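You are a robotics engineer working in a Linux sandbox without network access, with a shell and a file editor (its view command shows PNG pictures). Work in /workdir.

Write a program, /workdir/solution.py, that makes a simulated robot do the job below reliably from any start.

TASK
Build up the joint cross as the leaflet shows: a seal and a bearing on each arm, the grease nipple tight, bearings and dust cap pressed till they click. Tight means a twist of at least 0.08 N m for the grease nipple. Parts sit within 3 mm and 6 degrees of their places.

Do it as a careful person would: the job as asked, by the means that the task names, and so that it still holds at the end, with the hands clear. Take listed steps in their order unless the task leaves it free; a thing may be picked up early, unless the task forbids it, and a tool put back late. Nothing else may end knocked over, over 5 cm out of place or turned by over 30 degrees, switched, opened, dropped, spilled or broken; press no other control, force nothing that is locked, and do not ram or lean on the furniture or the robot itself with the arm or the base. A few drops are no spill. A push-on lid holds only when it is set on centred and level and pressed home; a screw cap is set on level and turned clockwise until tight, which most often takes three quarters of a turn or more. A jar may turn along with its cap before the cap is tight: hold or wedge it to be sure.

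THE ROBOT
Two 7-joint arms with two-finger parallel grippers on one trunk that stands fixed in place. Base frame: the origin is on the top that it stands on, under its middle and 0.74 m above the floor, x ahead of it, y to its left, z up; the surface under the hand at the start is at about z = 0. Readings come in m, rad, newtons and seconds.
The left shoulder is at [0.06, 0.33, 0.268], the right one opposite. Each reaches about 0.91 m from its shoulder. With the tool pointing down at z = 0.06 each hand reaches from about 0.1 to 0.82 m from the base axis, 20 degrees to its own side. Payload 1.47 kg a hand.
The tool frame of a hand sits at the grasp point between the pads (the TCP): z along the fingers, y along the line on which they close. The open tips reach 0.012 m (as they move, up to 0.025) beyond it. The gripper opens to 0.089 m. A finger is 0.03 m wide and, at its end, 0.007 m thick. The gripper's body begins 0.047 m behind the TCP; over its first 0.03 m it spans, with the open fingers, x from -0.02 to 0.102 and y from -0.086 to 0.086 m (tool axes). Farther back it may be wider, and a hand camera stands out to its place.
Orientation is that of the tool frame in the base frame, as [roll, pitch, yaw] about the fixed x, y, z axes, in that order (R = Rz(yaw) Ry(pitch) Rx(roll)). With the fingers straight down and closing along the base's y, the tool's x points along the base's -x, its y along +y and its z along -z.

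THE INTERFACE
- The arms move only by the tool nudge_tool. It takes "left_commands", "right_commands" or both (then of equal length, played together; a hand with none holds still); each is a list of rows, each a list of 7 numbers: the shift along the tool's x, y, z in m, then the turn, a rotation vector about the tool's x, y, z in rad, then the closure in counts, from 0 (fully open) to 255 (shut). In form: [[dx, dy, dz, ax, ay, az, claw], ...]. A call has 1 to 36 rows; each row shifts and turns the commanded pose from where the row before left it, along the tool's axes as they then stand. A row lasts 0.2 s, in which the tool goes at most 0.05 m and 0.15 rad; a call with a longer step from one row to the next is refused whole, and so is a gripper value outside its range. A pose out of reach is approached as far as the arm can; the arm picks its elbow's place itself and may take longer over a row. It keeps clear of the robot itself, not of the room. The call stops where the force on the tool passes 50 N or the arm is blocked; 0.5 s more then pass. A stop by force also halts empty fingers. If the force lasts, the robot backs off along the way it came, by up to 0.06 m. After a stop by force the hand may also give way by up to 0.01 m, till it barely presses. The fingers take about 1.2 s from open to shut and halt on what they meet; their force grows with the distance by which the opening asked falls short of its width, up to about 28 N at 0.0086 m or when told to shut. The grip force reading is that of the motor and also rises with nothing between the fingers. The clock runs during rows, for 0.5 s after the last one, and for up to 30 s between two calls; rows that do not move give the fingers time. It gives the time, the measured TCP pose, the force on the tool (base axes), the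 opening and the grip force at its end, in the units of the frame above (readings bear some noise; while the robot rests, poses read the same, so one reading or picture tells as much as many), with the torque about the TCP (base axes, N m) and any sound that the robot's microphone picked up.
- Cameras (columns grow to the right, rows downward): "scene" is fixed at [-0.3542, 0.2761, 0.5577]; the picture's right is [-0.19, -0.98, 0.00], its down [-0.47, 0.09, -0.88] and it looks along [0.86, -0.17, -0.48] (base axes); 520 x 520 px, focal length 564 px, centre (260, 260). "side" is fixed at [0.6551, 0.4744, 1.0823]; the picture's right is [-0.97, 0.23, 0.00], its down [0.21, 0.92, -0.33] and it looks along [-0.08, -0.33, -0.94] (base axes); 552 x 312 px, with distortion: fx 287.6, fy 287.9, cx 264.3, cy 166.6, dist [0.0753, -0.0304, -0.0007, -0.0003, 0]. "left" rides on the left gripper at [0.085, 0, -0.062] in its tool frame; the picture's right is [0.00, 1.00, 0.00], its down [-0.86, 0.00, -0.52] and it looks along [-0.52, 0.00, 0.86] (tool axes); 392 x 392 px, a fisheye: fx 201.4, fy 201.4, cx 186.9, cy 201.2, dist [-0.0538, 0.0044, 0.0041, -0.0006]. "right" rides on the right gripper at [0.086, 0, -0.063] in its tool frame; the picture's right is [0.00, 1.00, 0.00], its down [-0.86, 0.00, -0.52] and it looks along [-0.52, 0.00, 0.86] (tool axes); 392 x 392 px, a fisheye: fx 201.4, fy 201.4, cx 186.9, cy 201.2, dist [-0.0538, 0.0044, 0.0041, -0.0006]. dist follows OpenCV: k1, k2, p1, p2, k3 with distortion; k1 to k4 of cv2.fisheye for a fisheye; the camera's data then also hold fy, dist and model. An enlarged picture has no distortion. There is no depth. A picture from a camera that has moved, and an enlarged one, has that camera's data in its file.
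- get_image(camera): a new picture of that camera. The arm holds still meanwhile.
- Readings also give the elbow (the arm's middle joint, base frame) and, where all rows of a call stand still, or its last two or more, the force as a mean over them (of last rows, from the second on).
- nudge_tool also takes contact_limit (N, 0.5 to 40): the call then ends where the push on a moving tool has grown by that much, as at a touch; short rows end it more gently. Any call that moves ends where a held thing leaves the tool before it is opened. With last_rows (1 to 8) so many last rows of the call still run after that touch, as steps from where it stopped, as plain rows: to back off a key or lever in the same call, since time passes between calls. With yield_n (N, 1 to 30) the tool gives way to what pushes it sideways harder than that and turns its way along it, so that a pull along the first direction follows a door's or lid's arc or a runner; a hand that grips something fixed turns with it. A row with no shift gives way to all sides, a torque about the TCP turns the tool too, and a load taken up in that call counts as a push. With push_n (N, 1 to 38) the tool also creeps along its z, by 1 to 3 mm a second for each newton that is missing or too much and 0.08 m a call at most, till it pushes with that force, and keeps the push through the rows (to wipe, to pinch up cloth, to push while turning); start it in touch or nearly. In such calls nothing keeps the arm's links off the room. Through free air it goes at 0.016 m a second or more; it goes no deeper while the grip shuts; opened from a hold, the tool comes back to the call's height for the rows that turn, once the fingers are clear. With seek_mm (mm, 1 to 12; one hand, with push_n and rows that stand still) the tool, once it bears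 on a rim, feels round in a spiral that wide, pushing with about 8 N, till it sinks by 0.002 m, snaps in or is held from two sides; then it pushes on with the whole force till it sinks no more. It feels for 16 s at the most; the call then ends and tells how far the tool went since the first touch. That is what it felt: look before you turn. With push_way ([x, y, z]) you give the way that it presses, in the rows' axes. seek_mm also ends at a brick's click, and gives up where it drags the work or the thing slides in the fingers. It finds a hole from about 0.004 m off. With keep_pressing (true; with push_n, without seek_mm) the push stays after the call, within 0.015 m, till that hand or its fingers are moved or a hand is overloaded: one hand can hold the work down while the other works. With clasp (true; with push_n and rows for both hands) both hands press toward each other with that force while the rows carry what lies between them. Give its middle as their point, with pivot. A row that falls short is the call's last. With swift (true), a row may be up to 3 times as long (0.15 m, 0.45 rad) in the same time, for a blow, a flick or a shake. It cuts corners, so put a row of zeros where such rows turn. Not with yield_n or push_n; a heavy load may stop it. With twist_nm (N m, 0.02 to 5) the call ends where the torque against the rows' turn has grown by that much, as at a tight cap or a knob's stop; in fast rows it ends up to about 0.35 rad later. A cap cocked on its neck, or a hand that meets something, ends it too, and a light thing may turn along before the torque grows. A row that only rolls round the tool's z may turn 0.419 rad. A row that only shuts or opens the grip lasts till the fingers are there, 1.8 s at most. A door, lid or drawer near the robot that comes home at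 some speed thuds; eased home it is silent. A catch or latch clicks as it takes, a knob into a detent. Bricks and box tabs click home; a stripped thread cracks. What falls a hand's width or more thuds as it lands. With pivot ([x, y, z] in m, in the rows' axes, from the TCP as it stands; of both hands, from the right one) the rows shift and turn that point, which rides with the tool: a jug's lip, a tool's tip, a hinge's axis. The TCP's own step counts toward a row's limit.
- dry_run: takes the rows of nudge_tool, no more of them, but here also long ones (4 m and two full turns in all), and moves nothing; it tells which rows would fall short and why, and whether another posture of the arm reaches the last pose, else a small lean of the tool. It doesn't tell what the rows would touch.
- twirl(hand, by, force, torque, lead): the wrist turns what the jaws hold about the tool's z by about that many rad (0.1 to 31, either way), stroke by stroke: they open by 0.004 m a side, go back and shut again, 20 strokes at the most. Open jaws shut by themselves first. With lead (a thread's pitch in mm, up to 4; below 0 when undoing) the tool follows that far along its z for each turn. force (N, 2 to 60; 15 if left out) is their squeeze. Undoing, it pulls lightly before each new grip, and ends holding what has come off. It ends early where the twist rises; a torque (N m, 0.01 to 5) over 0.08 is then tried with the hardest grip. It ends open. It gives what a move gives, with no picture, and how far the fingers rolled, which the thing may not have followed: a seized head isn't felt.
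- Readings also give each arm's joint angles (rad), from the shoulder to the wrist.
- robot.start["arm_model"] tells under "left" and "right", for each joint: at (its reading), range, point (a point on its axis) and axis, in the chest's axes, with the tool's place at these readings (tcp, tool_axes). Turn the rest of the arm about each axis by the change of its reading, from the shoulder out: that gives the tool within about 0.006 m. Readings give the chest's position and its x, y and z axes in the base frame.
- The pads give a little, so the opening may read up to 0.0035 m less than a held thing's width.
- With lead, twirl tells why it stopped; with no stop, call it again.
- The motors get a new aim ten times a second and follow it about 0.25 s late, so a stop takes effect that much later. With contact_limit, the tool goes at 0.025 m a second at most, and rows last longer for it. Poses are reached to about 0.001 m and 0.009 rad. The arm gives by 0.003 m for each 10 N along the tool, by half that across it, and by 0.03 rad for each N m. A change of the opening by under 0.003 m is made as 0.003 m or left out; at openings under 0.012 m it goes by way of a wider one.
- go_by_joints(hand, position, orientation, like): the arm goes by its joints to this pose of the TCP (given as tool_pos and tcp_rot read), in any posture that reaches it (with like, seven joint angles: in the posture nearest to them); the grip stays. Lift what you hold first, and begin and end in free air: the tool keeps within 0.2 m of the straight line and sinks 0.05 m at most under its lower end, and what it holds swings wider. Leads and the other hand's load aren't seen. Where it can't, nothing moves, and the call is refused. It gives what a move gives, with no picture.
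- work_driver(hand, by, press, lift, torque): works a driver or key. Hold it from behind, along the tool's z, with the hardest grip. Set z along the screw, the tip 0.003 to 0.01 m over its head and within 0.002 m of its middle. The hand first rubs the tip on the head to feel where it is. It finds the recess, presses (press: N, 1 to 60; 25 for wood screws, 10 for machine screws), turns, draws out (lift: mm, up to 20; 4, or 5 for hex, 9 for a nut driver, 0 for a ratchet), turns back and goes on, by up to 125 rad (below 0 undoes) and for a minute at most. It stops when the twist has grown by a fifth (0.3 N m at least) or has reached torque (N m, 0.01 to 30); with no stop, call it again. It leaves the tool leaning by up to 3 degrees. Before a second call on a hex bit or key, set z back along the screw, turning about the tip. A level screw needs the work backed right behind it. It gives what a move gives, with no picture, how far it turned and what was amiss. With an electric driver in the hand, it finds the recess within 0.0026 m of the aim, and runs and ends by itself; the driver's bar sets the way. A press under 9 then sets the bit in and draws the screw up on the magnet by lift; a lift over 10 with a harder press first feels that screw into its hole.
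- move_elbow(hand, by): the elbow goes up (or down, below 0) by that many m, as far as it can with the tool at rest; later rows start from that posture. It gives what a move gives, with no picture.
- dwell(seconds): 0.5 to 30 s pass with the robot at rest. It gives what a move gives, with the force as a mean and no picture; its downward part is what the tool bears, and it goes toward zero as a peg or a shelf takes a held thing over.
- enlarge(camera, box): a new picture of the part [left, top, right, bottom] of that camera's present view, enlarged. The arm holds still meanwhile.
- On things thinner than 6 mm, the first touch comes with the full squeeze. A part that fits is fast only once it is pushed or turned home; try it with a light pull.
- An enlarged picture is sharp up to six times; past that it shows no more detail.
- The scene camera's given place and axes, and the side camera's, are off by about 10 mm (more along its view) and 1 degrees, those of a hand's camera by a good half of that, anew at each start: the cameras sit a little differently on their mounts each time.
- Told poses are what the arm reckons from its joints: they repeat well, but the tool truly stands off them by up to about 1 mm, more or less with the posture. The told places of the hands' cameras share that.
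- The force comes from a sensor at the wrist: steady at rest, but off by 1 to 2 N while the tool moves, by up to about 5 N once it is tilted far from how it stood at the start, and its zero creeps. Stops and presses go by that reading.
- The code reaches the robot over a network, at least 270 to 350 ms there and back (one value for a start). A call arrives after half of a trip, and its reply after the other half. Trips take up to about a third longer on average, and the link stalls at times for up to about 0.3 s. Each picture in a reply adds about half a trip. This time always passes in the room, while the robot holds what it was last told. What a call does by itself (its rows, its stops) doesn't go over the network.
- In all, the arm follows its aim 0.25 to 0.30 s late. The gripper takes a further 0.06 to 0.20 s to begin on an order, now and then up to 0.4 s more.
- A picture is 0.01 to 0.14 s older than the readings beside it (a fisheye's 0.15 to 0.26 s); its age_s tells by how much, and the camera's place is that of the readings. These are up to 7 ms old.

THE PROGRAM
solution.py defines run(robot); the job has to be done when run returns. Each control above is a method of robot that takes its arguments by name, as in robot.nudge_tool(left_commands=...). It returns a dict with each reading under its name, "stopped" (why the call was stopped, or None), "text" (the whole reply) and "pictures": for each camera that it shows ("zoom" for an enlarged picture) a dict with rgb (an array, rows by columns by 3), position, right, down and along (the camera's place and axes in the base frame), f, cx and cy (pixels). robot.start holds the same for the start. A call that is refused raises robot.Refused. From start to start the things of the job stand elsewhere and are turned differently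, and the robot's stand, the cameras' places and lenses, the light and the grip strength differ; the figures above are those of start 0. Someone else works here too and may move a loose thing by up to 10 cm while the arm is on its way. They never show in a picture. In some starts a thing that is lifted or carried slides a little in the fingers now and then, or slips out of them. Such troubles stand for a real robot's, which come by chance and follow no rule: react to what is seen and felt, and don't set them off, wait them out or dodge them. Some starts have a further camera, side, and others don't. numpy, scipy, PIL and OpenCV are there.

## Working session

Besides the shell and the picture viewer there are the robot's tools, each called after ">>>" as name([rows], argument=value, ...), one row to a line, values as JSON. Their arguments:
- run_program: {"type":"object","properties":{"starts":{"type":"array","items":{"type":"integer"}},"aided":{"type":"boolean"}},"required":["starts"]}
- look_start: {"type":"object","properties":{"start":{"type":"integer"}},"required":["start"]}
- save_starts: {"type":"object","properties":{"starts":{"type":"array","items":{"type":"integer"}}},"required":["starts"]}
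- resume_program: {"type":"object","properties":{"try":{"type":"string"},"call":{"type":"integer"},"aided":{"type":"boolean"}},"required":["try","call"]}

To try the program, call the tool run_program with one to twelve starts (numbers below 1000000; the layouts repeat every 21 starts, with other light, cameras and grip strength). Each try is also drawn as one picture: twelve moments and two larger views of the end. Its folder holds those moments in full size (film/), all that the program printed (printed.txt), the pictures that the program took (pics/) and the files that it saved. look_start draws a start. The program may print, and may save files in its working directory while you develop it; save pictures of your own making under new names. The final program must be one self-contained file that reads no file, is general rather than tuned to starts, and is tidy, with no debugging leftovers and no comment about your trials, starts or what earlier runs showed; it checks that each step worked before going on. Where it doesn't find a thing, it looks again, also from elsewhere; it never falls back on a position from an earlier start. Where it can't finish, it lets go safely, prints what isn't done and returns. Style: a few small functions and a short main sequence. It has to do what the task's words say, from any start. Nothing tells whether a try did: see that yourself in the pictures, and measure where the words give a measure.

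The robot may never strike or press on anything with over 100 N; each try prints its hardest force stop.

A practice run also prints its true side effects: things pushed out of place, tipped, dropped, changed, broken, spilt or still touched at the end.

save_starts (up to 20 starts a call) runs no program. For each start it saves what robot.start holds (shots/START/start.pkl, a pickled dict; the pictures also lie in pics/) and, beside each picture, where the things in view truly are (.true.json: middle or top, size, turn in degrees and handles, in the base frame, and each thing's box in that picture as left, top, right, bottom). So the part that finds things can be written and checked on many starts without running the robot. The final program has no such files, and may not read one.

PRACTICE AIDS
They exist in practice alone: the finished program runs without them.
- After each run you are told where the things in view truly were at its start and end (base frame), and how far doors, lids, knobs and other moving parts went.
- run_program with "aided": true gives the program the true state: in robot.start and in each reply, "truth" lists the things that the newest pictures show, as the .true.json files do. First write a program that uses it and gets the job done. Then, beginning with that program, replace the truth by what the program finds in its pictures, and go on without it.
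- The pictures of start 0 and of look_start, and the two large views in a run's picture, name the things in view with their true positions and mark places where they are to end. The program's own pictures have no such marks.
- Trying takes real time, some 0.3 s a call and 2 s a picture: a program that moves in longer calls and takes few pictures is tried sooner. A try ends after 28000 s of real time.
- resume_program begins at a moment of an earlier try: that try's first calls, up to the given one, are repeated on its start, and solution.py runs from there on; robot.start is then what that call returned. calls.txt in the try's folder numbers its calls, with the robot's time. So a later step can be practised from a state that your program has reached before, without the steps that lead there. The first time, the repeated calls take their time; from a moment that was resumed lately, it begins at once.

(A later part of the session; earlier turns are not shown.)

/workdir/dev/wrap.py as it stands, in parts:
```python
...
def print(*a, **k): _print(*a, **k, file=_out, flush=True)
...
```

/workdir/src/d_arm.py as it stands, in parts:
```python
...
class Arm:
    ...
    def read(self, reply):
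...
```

```bash
cd /workdir && cp -r src src_bak8 && cat > dev/wrapl.py <<'E'
import tokenize,io,ast,glob,sys
LIM=120
def rewrap(src):
    while True:
        lines=src.split('\n'); toks=list(tokenize.generate_tokens(io.StringIO(src).readline))
        stack=[]; cands={}; infs=0
        for k,t in enumerate(toks):
            if t.type==tokenize.FSTRING_START: infs+=1
            if t.type==tokenize.FSTRING_END: infs-=1; continue
            if infs: continue
            row=t.start[0]
            def add(col,pen):
                if stack:
                    b=stack[-1]; nxt=toks[b[0]+1]
                    ind=nxt.start[1] if nxt.type==tokenize.NL and 0 else (toks[b[0]+2].start[1] if nxt.type==tokenize.NL else b[1]+1)
                    cands.setdefault(row,[]).append((col,ind,len(stack)*10+pen))
            if t.type==tokenize.OP and t.string in '([{': stack.append((k,t.start[1]))
            elif t.type==tokenize.OP and t.string in ')]}': stack.pop()
            elif t.string==',' and t.type==tokenize.OP and toks[k+1].type!=tokenize.NL and toks[k+1].string not in ')]': add(t.end[1],1)
            elif t.type==tokenize.NAME and t.string in('for','if','and','or','else') and toks[k-1].type!=tokenize.NL: add(t.start[1],{'for':0,'if':.5}.get(t.string,3))
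            elif t.type==tokenize.OP and t.string in('+','-') and toks[k-1].type!=tokenize.NL and lines[row-1][t.end[1]:t.end[1]+1]==' ': add(t.start[1],4)
        for i,l in enumerate(lines):
            if len(l)>LIM:
                ok=[(pen-col/200+max(ind-55,0)*.6,col,ind) for col,ind,pen in cands.get(i+1,[]) if len(l[:col].rstrip())<=LIM and ind+len(l[col:].strip())<=LIM and ind<75 and len(l[col:].strip())>7]
                if ok:
                    _,col,ind=min(ok); lines[i:i+1]=[l[:col].rstrip(),' '*ind+l[col:].strip()]; src='\n'.join(lines); break
        else: return src
for f in sorted(glob.glob('/workdir/src/[a-x]_*.py')):
    s=open(f).read(); n=rewrap(s); assert ast.dump(ast.parse(s))==ast.dump(ast.parse(n))
    if len(sys.argv)>1: open(f,'w').write(n)
    else: open('/tmp/'+f.split('/')[-1],'w').write(n)
    for i,l in enumerate(n.split('\n')):
        if len(l)>LIM: print(f.split('/')[-1][0],i+1,l)
E
python3 dev/wrapl.py; for f in src/*.py; do diff $f /tmp/$(basename $f) | grep '^>' | cut -c3-; done
```

```text
b 182     return index, q, (1 - gaps / ample) @ [2, .8, .8] + strain + .4 * np.abs(q[:, 2]) + .1 * np.abs(q[:, 4]) + .3 * (q[:, 5] < 0)
c 166                 self.edges = np.vstack([self.edges, np.c_[points, np.tile(np.r_[unit(leg[i, k]), normals[i, k], other, sharp], (n, 1))]])
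c 249             weight = rarity * strength ** 2 / (1 + ((miss + slope @ step) / max(.5, span / .001)) ** 2) * min(1, 60 * len(seen) / len(miss))
d 73         """Goes on from rest by small steps, giving way sideways, till a click or a force. Gives how far short it ended."""
e 48 # A kind of thing: colour marks, ways to rest on the bench (the handiest first), edges, and its bulk as solids and as balls.
f 125         cost = cost + (costs + np.zeros(len(paths)))[index] + .08 * norm(q - arm.q, axis=1) + .15 * bool(arm.part) * norm((q - arm.q)[:, :6], axis=1)
f 132         """Takes whichever empty hand can follow one of these paths at a thing to its start. Gives the arm and the path."""
f 143         """Points a hand camera at a place from that far off: if it can, not from the sides to shun, and past some solids."""
f 250             shown = places[np.isfinite(view.project(places)[1]) & (norm(places - spot, axis=1) < (.2 if k < 2 and thing.last is not None else .8))]
f 287         """Goes to see how a loose part lies, at or a little above this level. Tells whether it is there; else it counts as lost."""
g 138     """Spots where the finger tips can slide a thing this way, with their drawbacks: on top of a stand, or behind a part."""
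g 198             if part.stand or job.inspect(part, TOP_Z * (expected[2, 3] > TOP_Z)) and norm((expected - part.pose)[:3, 3]) < .002:
g 294         aside = miss * unit(np.cross(way, job.random.normal(size=3))) + (part.kind is SEAL) * (.0007 + miss) * arm.toward_pads()
g 455         return part.failures // 3, not part.failures, 0 if part.pose is None else norm((part.pose - job.cross.pose)[:2, 3])
TRUNK_BALLS = np.vstack([chain((0, 0, .04, .055), (-.015, 0, .1, .03), (-.3, 0, .95, .03), gap=.03),
                         (.06, .33, .01, .062), (.06, -.33, .01, .062)])
    finger = [(x, half + r, tip - back, r)
              for back, r, n in ((.0035, .0035, 5), (.01, .0035, 5), (.019, .006, 3), (.03, .007, 3))
    middles = [carry(M @ link, balls[:, :3])
               for link, balls in zip(T, LINK_BALLS)] + [carry(M @ T[-1] @ M, hand[:, :3])]
    elbow, (roll, bend) = np.tile(shapes[:, 0],
                                  len(goals)).astype(float), np.tile(np.stack(shapes[:, 1]), (len(goals), 1)).T
            new = start + along * (goal
                                   - start) + random.normal(size=(400, 7)) * spread * random.uniform(.1, 1.3, (400, 1))
                    stops.append(next(j for j in path[::-1]
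                                      if judged.get((stops[-1], j)) or passable(nodes[stops[-1]], nodes[j])))
            cramps = np.c_[.8 - new[:, 3], .35 - np.abs(new[:, 5]),
                           .6 - 3 * np.minimum(new - LOWEST, HIGHEST - new).min(1)]
            self.fingers = placed(arm.pose,
                                  [solid(pose([0, s * (side + .0065), tip - .04]), .016, .007, .041) for s in (1, -1)])
        return self.tool @ self.arm.mount if self.arm else frame(self.data['position'], self.data['along'],
                                                                 self.data['right'])
        pixels = v[..., :2] * (data['f'] * r * (1 + k[0] * r ** 2
                                                + k[1] * r ** 4) / off)[..., None] + [data['cx'] - .5, data['cy'] - .5]
        slopes = np.dstack([norm(dx * np.sin(angle) - dy * np.cos(angle), axis=2)
                            for angle in np.arange(8) * np.pi / 8])
        section = cv2.fillPoly(np.zeros((111, 111), 'u1'),
                               [np.round((profile - self.corner) / self.cell).astype('i4')], 1)
        for i, k, (way, leg, sharp) in product(range(len(profile) * edges), range(facets),
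                                               ((0, across, not smooth), (1, along, facets < 9))):
        i, j = np.moveaxis(np.clip(np.round((np.stack([radius, z], -1) - self.corner) / self.cell), 0,
                                   110).astype(int), -1, 0)
def fit(model, T, views, slack, blockers=(), axes=np.eye(4), mount_slack=0, spans=(.003, .002, .0012, .0007, .0005),
        start=0):
        return np.concatenate([((view.project(carry(place, swell * points), view.camera() @ change)[0]
                                 - pixels) * normal).sum(1)
                edges = nearest_edges(view, view.camera() @ change, carry(place, swell * points),
                                      tangents @ place[:3, :3].T, span)
        slope = np.stack([(misses(values + step) - miss) / .01 if free else 0 * miss
                          for step, free in zip(.01 * np.eye(13), prior)], 1)
            column, row = np.moveaxis(np.clip(view.project(points + offsets[:, None])[0] + .5, 0,
                                              view.size - 1).astype(int), -1, 0)
            fits += [fit(model, T, views, slack, blockers, axes, start=scatter * random.normal(size=6))[::2]
                     for T in likeliest]
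    return [(sign * lean, depth, sign * aside) for lean, depth, aside in ways_in
            for sign in ((1, -1) if lean else (1,))]
SLOTS = {name: [frame([x, y, z], -Y, Z) for x in (-.05, .05)]
         for name, y, z in (('seal', -.04, .037), ('bearing', .035, .0378))}
BEARING_PROFILE = [(0, -.0134), (.029, -.0134), (.03, -.0124), (.03, -.0025), (.03, -.0007), (.03, .0124),
                   (.029, .0134),
WALLS = [solid(pose([0, .94, .5]), 1.5, .5, 1.5), solid(pose([-1.21, 0, .5]), .5, 1.5, 1.5),
         solid(pose(1.32 * Z), 2, 2, .5)]
        (PALE, .5, border(.198, .138, 0, .04)), (PALE, -.3, border(.228, .168, 0, .04)),
        (BENCH, -.5, border(.15, .09, 0, .05)),
    'cross',
    np.vstack([marks(GREEN, 1, border(.066, .066, .0095, .015)), marks(GREEN, -.7, border(.088, .088, .005, .02)),
                        marks(DARK, .3, loop(.018, .1, 8)),
               marks(PALE, .15, [carry(T, -.062 * Z[None]) for T in TRUNNIONS])]),
    [Turned([(0, -.0754), (.0186, -.0754), (.0207, -.0733), (.0207, -.046), (.0263, -.046), (.0263, -.005),
             (0, -.005)], at=T)
    [solid(np.eye(4), .075, .075, .0105), solid(pose(.02 * Z), .032, .03), solid(pose(AXIS_Z * Z), .0343),
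     solid(pose(AXIS_Z * Z), .034, .022)]
                         marks(PALE, .8, border(.089, .059, .008, .02)),
                         marks(PALE, -.6, border(.105, .075, .002, .02))]),
    [solid(np.eye(4), .095, .065, .008)]
    + [solid(pose([*T[:2, 3], 0]), .026, .018, .015) for T in SLOTS['seal'] + SLOTS['bearing']],
                         marks(BENCH, .15, border(.06, .035, .013, .02)),
                         marks(YELLOW, .3, carry(PEG, loop(.003, -.004, 4)))]),
    'seal',
    np.vstack([marks(RED, 1.1, loop(.0255, 0)), marks(RED, -.4, loop(.036, 0)), marks(RED, -.3, loop(.012, 0, 6))]),
    [frame(.029 * Z, X, Z), frame(.005 * Z, Z, X)],
    [Turned([(.0224, -.005), (.0288, -.005), (.0288, .005), (.0224, .005)])],
          + [T for down in (Z, -Z) for T in holds(down, Y, .06, (.78, .009, -.002), (.4, .009, -.009))], 15, .076, .06,
          .072, True, 0),
    'grease nipple', np.vstack([marks(YELLOW, .7, grid(0, 0, np.linspace(-.008, .01, 5))),
                                marks(BENCH, -.5, grid(0, 0, np.linspace(-.011, .011, 6))),
                                marks(YELLOW, -.5, grid(0, [-.016, .016], [-.012, 0, .012])),
                                marks(BENCH, .4, grid(0, [-.015, .015], [-.012, 0, .012]))]),
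    [rod(.0098, -.0051, .0051, facets=6),
     Turned([(0, .002), (.00475, .002), (.00475, .0123), (.0037, .0133), (0, .0133)], 24),
     Turned([(0, -.0156), (.0018, -.0156), (.0033, -.0138), (.0031, -.012), (.0021, -.0102), (.0024, -.0085),
             (.004, -.006), (0, -.004)],
    [solid(np.eye(4), .0098, .0051), solid(pose(-.001 * Z), .0048, .0145)],
    np.array([[0, 0, z, .011] for z in (-.006, .004)]),
     Hold(holds(-X, Y, .0197, *either_way(*[(lean, .0066, .018 * lean - .015) for lean in (0, .2, .4, .6, .8)])), 60,
          .03, .0197, .03, False, .2),
     Hold([pose(turn=rock * Y) @ T for rock in (0, .09, -.09)
           for T in holds(-X, Z, .0293, (0, .005, -.005), (0, .005, -.025), *either_way(
         (.1, .0055, -.005), (.1, .0055, -.015), (.1, .0075, -.025),
         *[(lean, .006, .018 * lean - .014) for lean in (0, .25, .4, .55, .7)]))],
         ((.25, .4, .55),
          [(0, .0068, -.005), (0, .0068, -.015), (0, .0068, -.025), *[(lean, .0068, aside) for lean, aside in (
             (.12, -.017), (.12, -.005), (.25, -.01), (.25, -.004), (.4, -.005), (.55, -.0025), (.7, -.001),
             (.85, .0005))]]),
    [Turned([(0, -.0075), (.0055, -.0075), (.007, -.0055), (.007, .0075), (.0044, .0075), (.0036, .0067),
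             (0, .0067)], 24)],
     Hold(holds(-X, Z, .015, (0, .005, -.005), (0, .005, -.025), *either_way((.4, .0055, -.007), (.8, .0055, 0))), 15,
          .028, .015, .026, False, .2)],
        return MAST + placed(self.bench, WALLS) + self.clutter(*but) + [solid(pose(ball[:3]), ball[3] + .002)
                                                                        for ball in balls if ball[3] > .03]
        return carry(self.bench,
                     grid(np.arange(margin - .7, .7 - margin, step), np.arange(margin - .42, .42 - margin, step), 0))
        cover = [moved(each.pose, each.kind.balls)
                 for each in self.things if each.pose is not None and thing not in (each, each.stand)]
        places = places[distance(self.clutter(thing, *(each for each in self.things if each.kind is not kind)),
                                 places) > .02]
        return max((search(views, kind.marks, places, step, 23, rest) for rest in rests or kind.rests),
                   key=lambda item: item[1])
                                        spans=(.008, .006, .004, .003, .002, .0015)) for T in (old, new)),
                                   key=lambda item: item[2])
        index, q, cost = ways(arm.side, paths, hand_balls(arm.width if width is None else width),
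                              self.solids(arm, *but))
            costs.append(abs(lean - leans[0]) - 60 * free
                         + sum(np.exp(2 * (heading(yaw) @ old[:3, 0] - 1)) for old in shun))
        q = self.random.uniform([-2.9, -1.2, -.3, .7, -.3, .5, 0], [2.9, .3, .3, 2.7, .3, 1.9, 0],
                                (800, 7)) + arm.q * [0, 0, 0, 0, 0, 0, 1]
        busy = [solid(pose(thing.pose[:3, 3] * [1, 1, 0]), .1, .55)
                for thing in self.things if thing.kind is not LEAFLET and thing.pose is not None]
        return (CROSS.model + [Turned(BEARING_PROFILE, at=BEARING.joint.seats[part.seat]) for part in firm],
                self.clutter(self.cross, *firm))
        across = carry(inv(self.bench),
                       np.array([leaflet.pose[:3, 3]] + [view.camera()[:3, 3] for view in views]))[:, 1]
            place = np.linalg.solve(sum(across for _, across, _ in lines),
                                    sum(across @ point for _, across, point in lines))
            leaning = [rest @ pose(turn=lean * Y) for rest in rests if abs(rest[2, 2]) < .5
                       for lean in (.7, -.7, 1.57, -1.57)]
            lies = [T for lie in rests + leaning
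                    for T in headings(shifted(lie, middle * [1, 1, 0]), 15 if abs(lie[2, 2]) < .9 else 360)]
            if abs(place[2, 3]
                   - rest[2, 3]) < .003 and abs(place[2, 2] - rest[2, 2]) < (.08 if abs(rest[2, 2]) < .5 else .003):
            guesses += [old] + scan(kind.model, headings(part.pose, 360 if abs(old[2, 2]) > .5 else 10), [view],
                                    disc(0, .016, .002))[:4]
        place, found = best_fit(kind.model, guesses, [view], [.003, .003, 0, 0, 0, .04 if part.stand else .2],
                                self.clutter(part))
    seats = [(k, job.cross.pose @ seat @ pose(-joint.short * Z))
             for k, seat in enumerate(joint.seats) if k not in taken]
    found = [(place_path(T @ inv(held), goal.run_up), goal) for goal in goals
             for T in spins(goal.pose, step) if tilt(T @ inv(held)) < 1.6]
    return [path for path,
            _ in found], [goal for _, goal in found], np.array([goal.cost + .7 * tilt(path[2]) for path, goal in found])
            picks = pick_costs(arm, hold, [T @ tool for k in left for T in spins(places[k], 60)],
                               solids).reshape(-1, 6).min(1)
            costs = pick_costs(arm, hold, part.pose @ tools, solids,
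                               aside) + part.failures * job.random.uniform(0, .5, len(tools))
            cost += delivery_cost(arm, hold, tool, free_seats(job, part.kind)
                                  if direct else rests(arm), solids, least - cost)
                paths.append([T @ pose(-.07 * Z), shifted(T, .02 * Z), T, shifted(T, shift),
                              shifted(T, shift) @ pose(-.06 * Z)])
    balls, solids = np.vstack([moved(each.pose, each.kind.balls)
                               for each in load]), job.solids(job.arm, *load, parked=True)
            if (norm(ways(arm.side, [path], hand_balls(hold.opening), job.solids(arm, part))[1] - arm.q,
                     axis=1) < .8).any():
    place, found = best_fit(kind.model, spins(place, 30)[:2 if kind is NIPPLE else 1], [view], slack, job.clutter(),
                            arm.pose)
                              blockers + placed(arm.pose @ arm.held, part.kind.solids),
                              spans=(.0015, .001, .0007, .0005))
        if arm.feel(shifted(there, -.3 * joint.depth * way), way,
                    min(joint.force, 10)) < .2 * joint.depth or not arm.holding():
    place, found = best_fit(kind.model, guesses, [view], [.0005, .0005, .003, .01, .01, .1 * (kind is NIPPLE)],
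                            job.clutter(part), seat, ())
```

```bash
cd /workdir && sleep 240; cat /tmp/dry_a.txt /tmp/dry_b.txt | cut -c1-260
```

```text
0 t24 calls 479 low 0.041 Ls0/0>0 Ls0/0>0 Ls0/0>0 Ls0/45>0 Lb0/0>0 Lb0/15>15 Lb0/15>0 Lb1/40>0 Lb0/0>0 Lg2/5>5 Lg0/5>84 twirl36 Ld0/0>0
1 t23 calls 664 low -0.012 Rg2/31>31 Ls2/29>29 Ls0/0>0 Ls2/29>29 Ls0/0>30 Ls0/0>15 Ls0/45>14 Rb0/30>0 Lb0/15>0 Lb0/27>27 Rb0/30>29 Rg4/65>24 twirl14 Rd0/0>0
2 t15 calls 498 low -0.014 Rg2/0>0 Rs0/0>0 Rs0/0>0 Rs0/14>15 Ls0/30>0 Lb0/0>0 Lb0/0>0 Lb0/14>15 Lb0/30>14 Lg0/5>84 twirl36 Ld0/22>22
3 t38 calls 531 low 0.031 Rg2/0>0 Rs0/0>0 Rs0/0>0 Rs0/45>0 Ls0/0>14 Lb0/0>0 Lb0/0>30 Lb0/0>15 Lb0/45>45 Rg0/5>84 twirl36 Rd0/22>22
4 t15 calls 492 low 0.037 Rg2/22>22 Rs0/0>0 Rs0/0>0 Rs0/15>0 Ls0/0>0 Lb0/0>0 Lb0/0>0 Lb0/15>15 Lb0/27>22 Rg0/5>84 twirl36 Rd0/22>22
5 t21 calls 478 low 0.043 Ls0/0>0 Ls0/0>0 Ls0/30>0 Ls0/30>0 Lb0/0>0 Lb0/0>0 Lb0/15>0 Lb1/30>0 Lb0/0>0 Lg0/5>84 twirl36 Ld0/0>0
6 t14 calls 450 low 0.043 Rs0/15>0 Rs0/15>0 Rs0/0>0 Rs0/15>0 Rb0/0>0 Rb0/0>0 Rb0/0>0 Rb0/15>15 Rg0/5>84 twirl36 Rd0/0>0
7 t14 calls 467 low 0.043 Rg2/5>5 Rs0/0>0 Rs0/0>0 Rs0/0>0 Rs0/45>14 Rb0/0>0 Rb0/0>0 Rb0/0>0 Rb0/30>29 Rg0/5>84 twirl36 Rd0/0>0
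8 t19 calls 515 low 0.033 Rg2/0>0 Rs0/0>0 Rs0/0>0 Rs0/0>0 Rs0/0>0 Ls0/0>30 Lb0/0>0 Lb0/0>14 Lb0/15>14 Rb0/0>14 Rg0/5>84 twirl36 Rd0/22>22
9 t20 calls 489 low 0.043 Lg2/0>0 Ls0/0>0 Ls0/0>0 Ls0/30>0 Ls0/30>0 Lb0/0>0 Lb0/0>0 Lb0/30>0 Lb1/69>0 Lb0/0>0 Lg0/5>84 twirl36 Ld0/22>22
10 t19 calls 505 low 0.030 Rg1/0>0 Rs0/0>0 Rs0/0>0 Rs0/0>0 Rs0/0>59 Lb0/0>0 Lb0/0>15 Lb0/27>27 Rb0/30>15 Rg0/5>84 twirl36 Rd0/52>52
11 t15 calls 473 low 0.029 Rg1/0>0 Rs0/0>0 Rs0/0>0 Rs0/0>15 Rs0/15>44 Rb0/45>45 Rb0/15>0 Rb0/0>0 Rb0/15>14 Rg0/5>84 twirl36 Rd0/34>34
12 t17 calls 486 low 0.021 Rs0/15>0 Rs0/15>0 Rs0/0>44 Rs0/15>15 Rb0/27>22 Rb0/0>14 Rb0/0>30 Rb0/0>29 Rg0/5>84 twirl36 Rd0/0>0
13 t15 calls 516 low 0.014 Rg1/22>22 Rs0/0>0 Rs0/0>14 Rs0/0>0 Rs0/0>60 Rb0/27>27 Rb0/0>0 Rb0/0>15 Rb0/0>15 Rg0/5>84 twirl36 Rd0/22>22
14 t24 calls 482 low 0.040 Rs0/15>0 Rs0/15>0 Rs0/0>45 Rs0/0>44 Rb0/22>22 Rb0/0>14 Rb0/0>30 Rb0/0>29 Rg0/5>84 twirl36 Rd0/22>22
15 t19 calls 450 low 0.043 Ls0/0>0 Ls0/0>0 Ls0/14>0 Ls1/45>14 Lb0/0>0 Lb0/15>0 Lb0/14>0 Lb1/40>0 Lb0/0>0 Lg0/5>84 twirl36 Ld0/22>22
16 t27 calls 490 low 0.039 Rs0/15>0 Rs0/0>15 Rs0/0>30 Rs0/0>0 Rb0/0>0 Rb0/0>15 Rb0/0>15 Rb0/0>45 Rg2/22>22 Rg0/5>84 twirl36 Rd0/0>0
17 t22 calls 464 low 0.043 Ls0/0>0 Ls0/0>0 Ls0/15>0 Ls0/30>0 Lb0/0>0 Lb0/0>0 Lb0/15>0 Lb1/40>0 Lb0/0>0 Lg0/5>84 twirl36 Ld0/22>22
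18 t23 calls 491 low 0.043 Ls0/0>0 Ls0/0>0 Ls0/0>0 Ls0/30>0 Lb0/0>0 Lb0/14>0 Lb0/15>0 Lb1/30>0 Lb0/0>0 Lg2/22>22 Lg0/5>84 twirl36 Ld0/0>0
19 t21 calls 481 low 0.043 Rs0/15>0 Rs0/15>0 Rs0/0>30 Rs0/0>45 Rb0/22>22 Rb0/0>15 Rb0/0>30 Rb0/0>30 Rg0/5>84 twirl36 Rd0/34>34
20 t18 calls 497 low 0.040 Ls0/0>0 Ls0/45>0 Ls0/15 OUT[-0.53 -0.45  0.    3.05  0.36  0.71 -2.37]>0 Ls0/29>0 Lb0/0>0 Lb0/22>22 Lb0/15>0 Lb0/0>0 Lg3/22>22 Lg0/5>84 twirl36 Ld0/22>22
```

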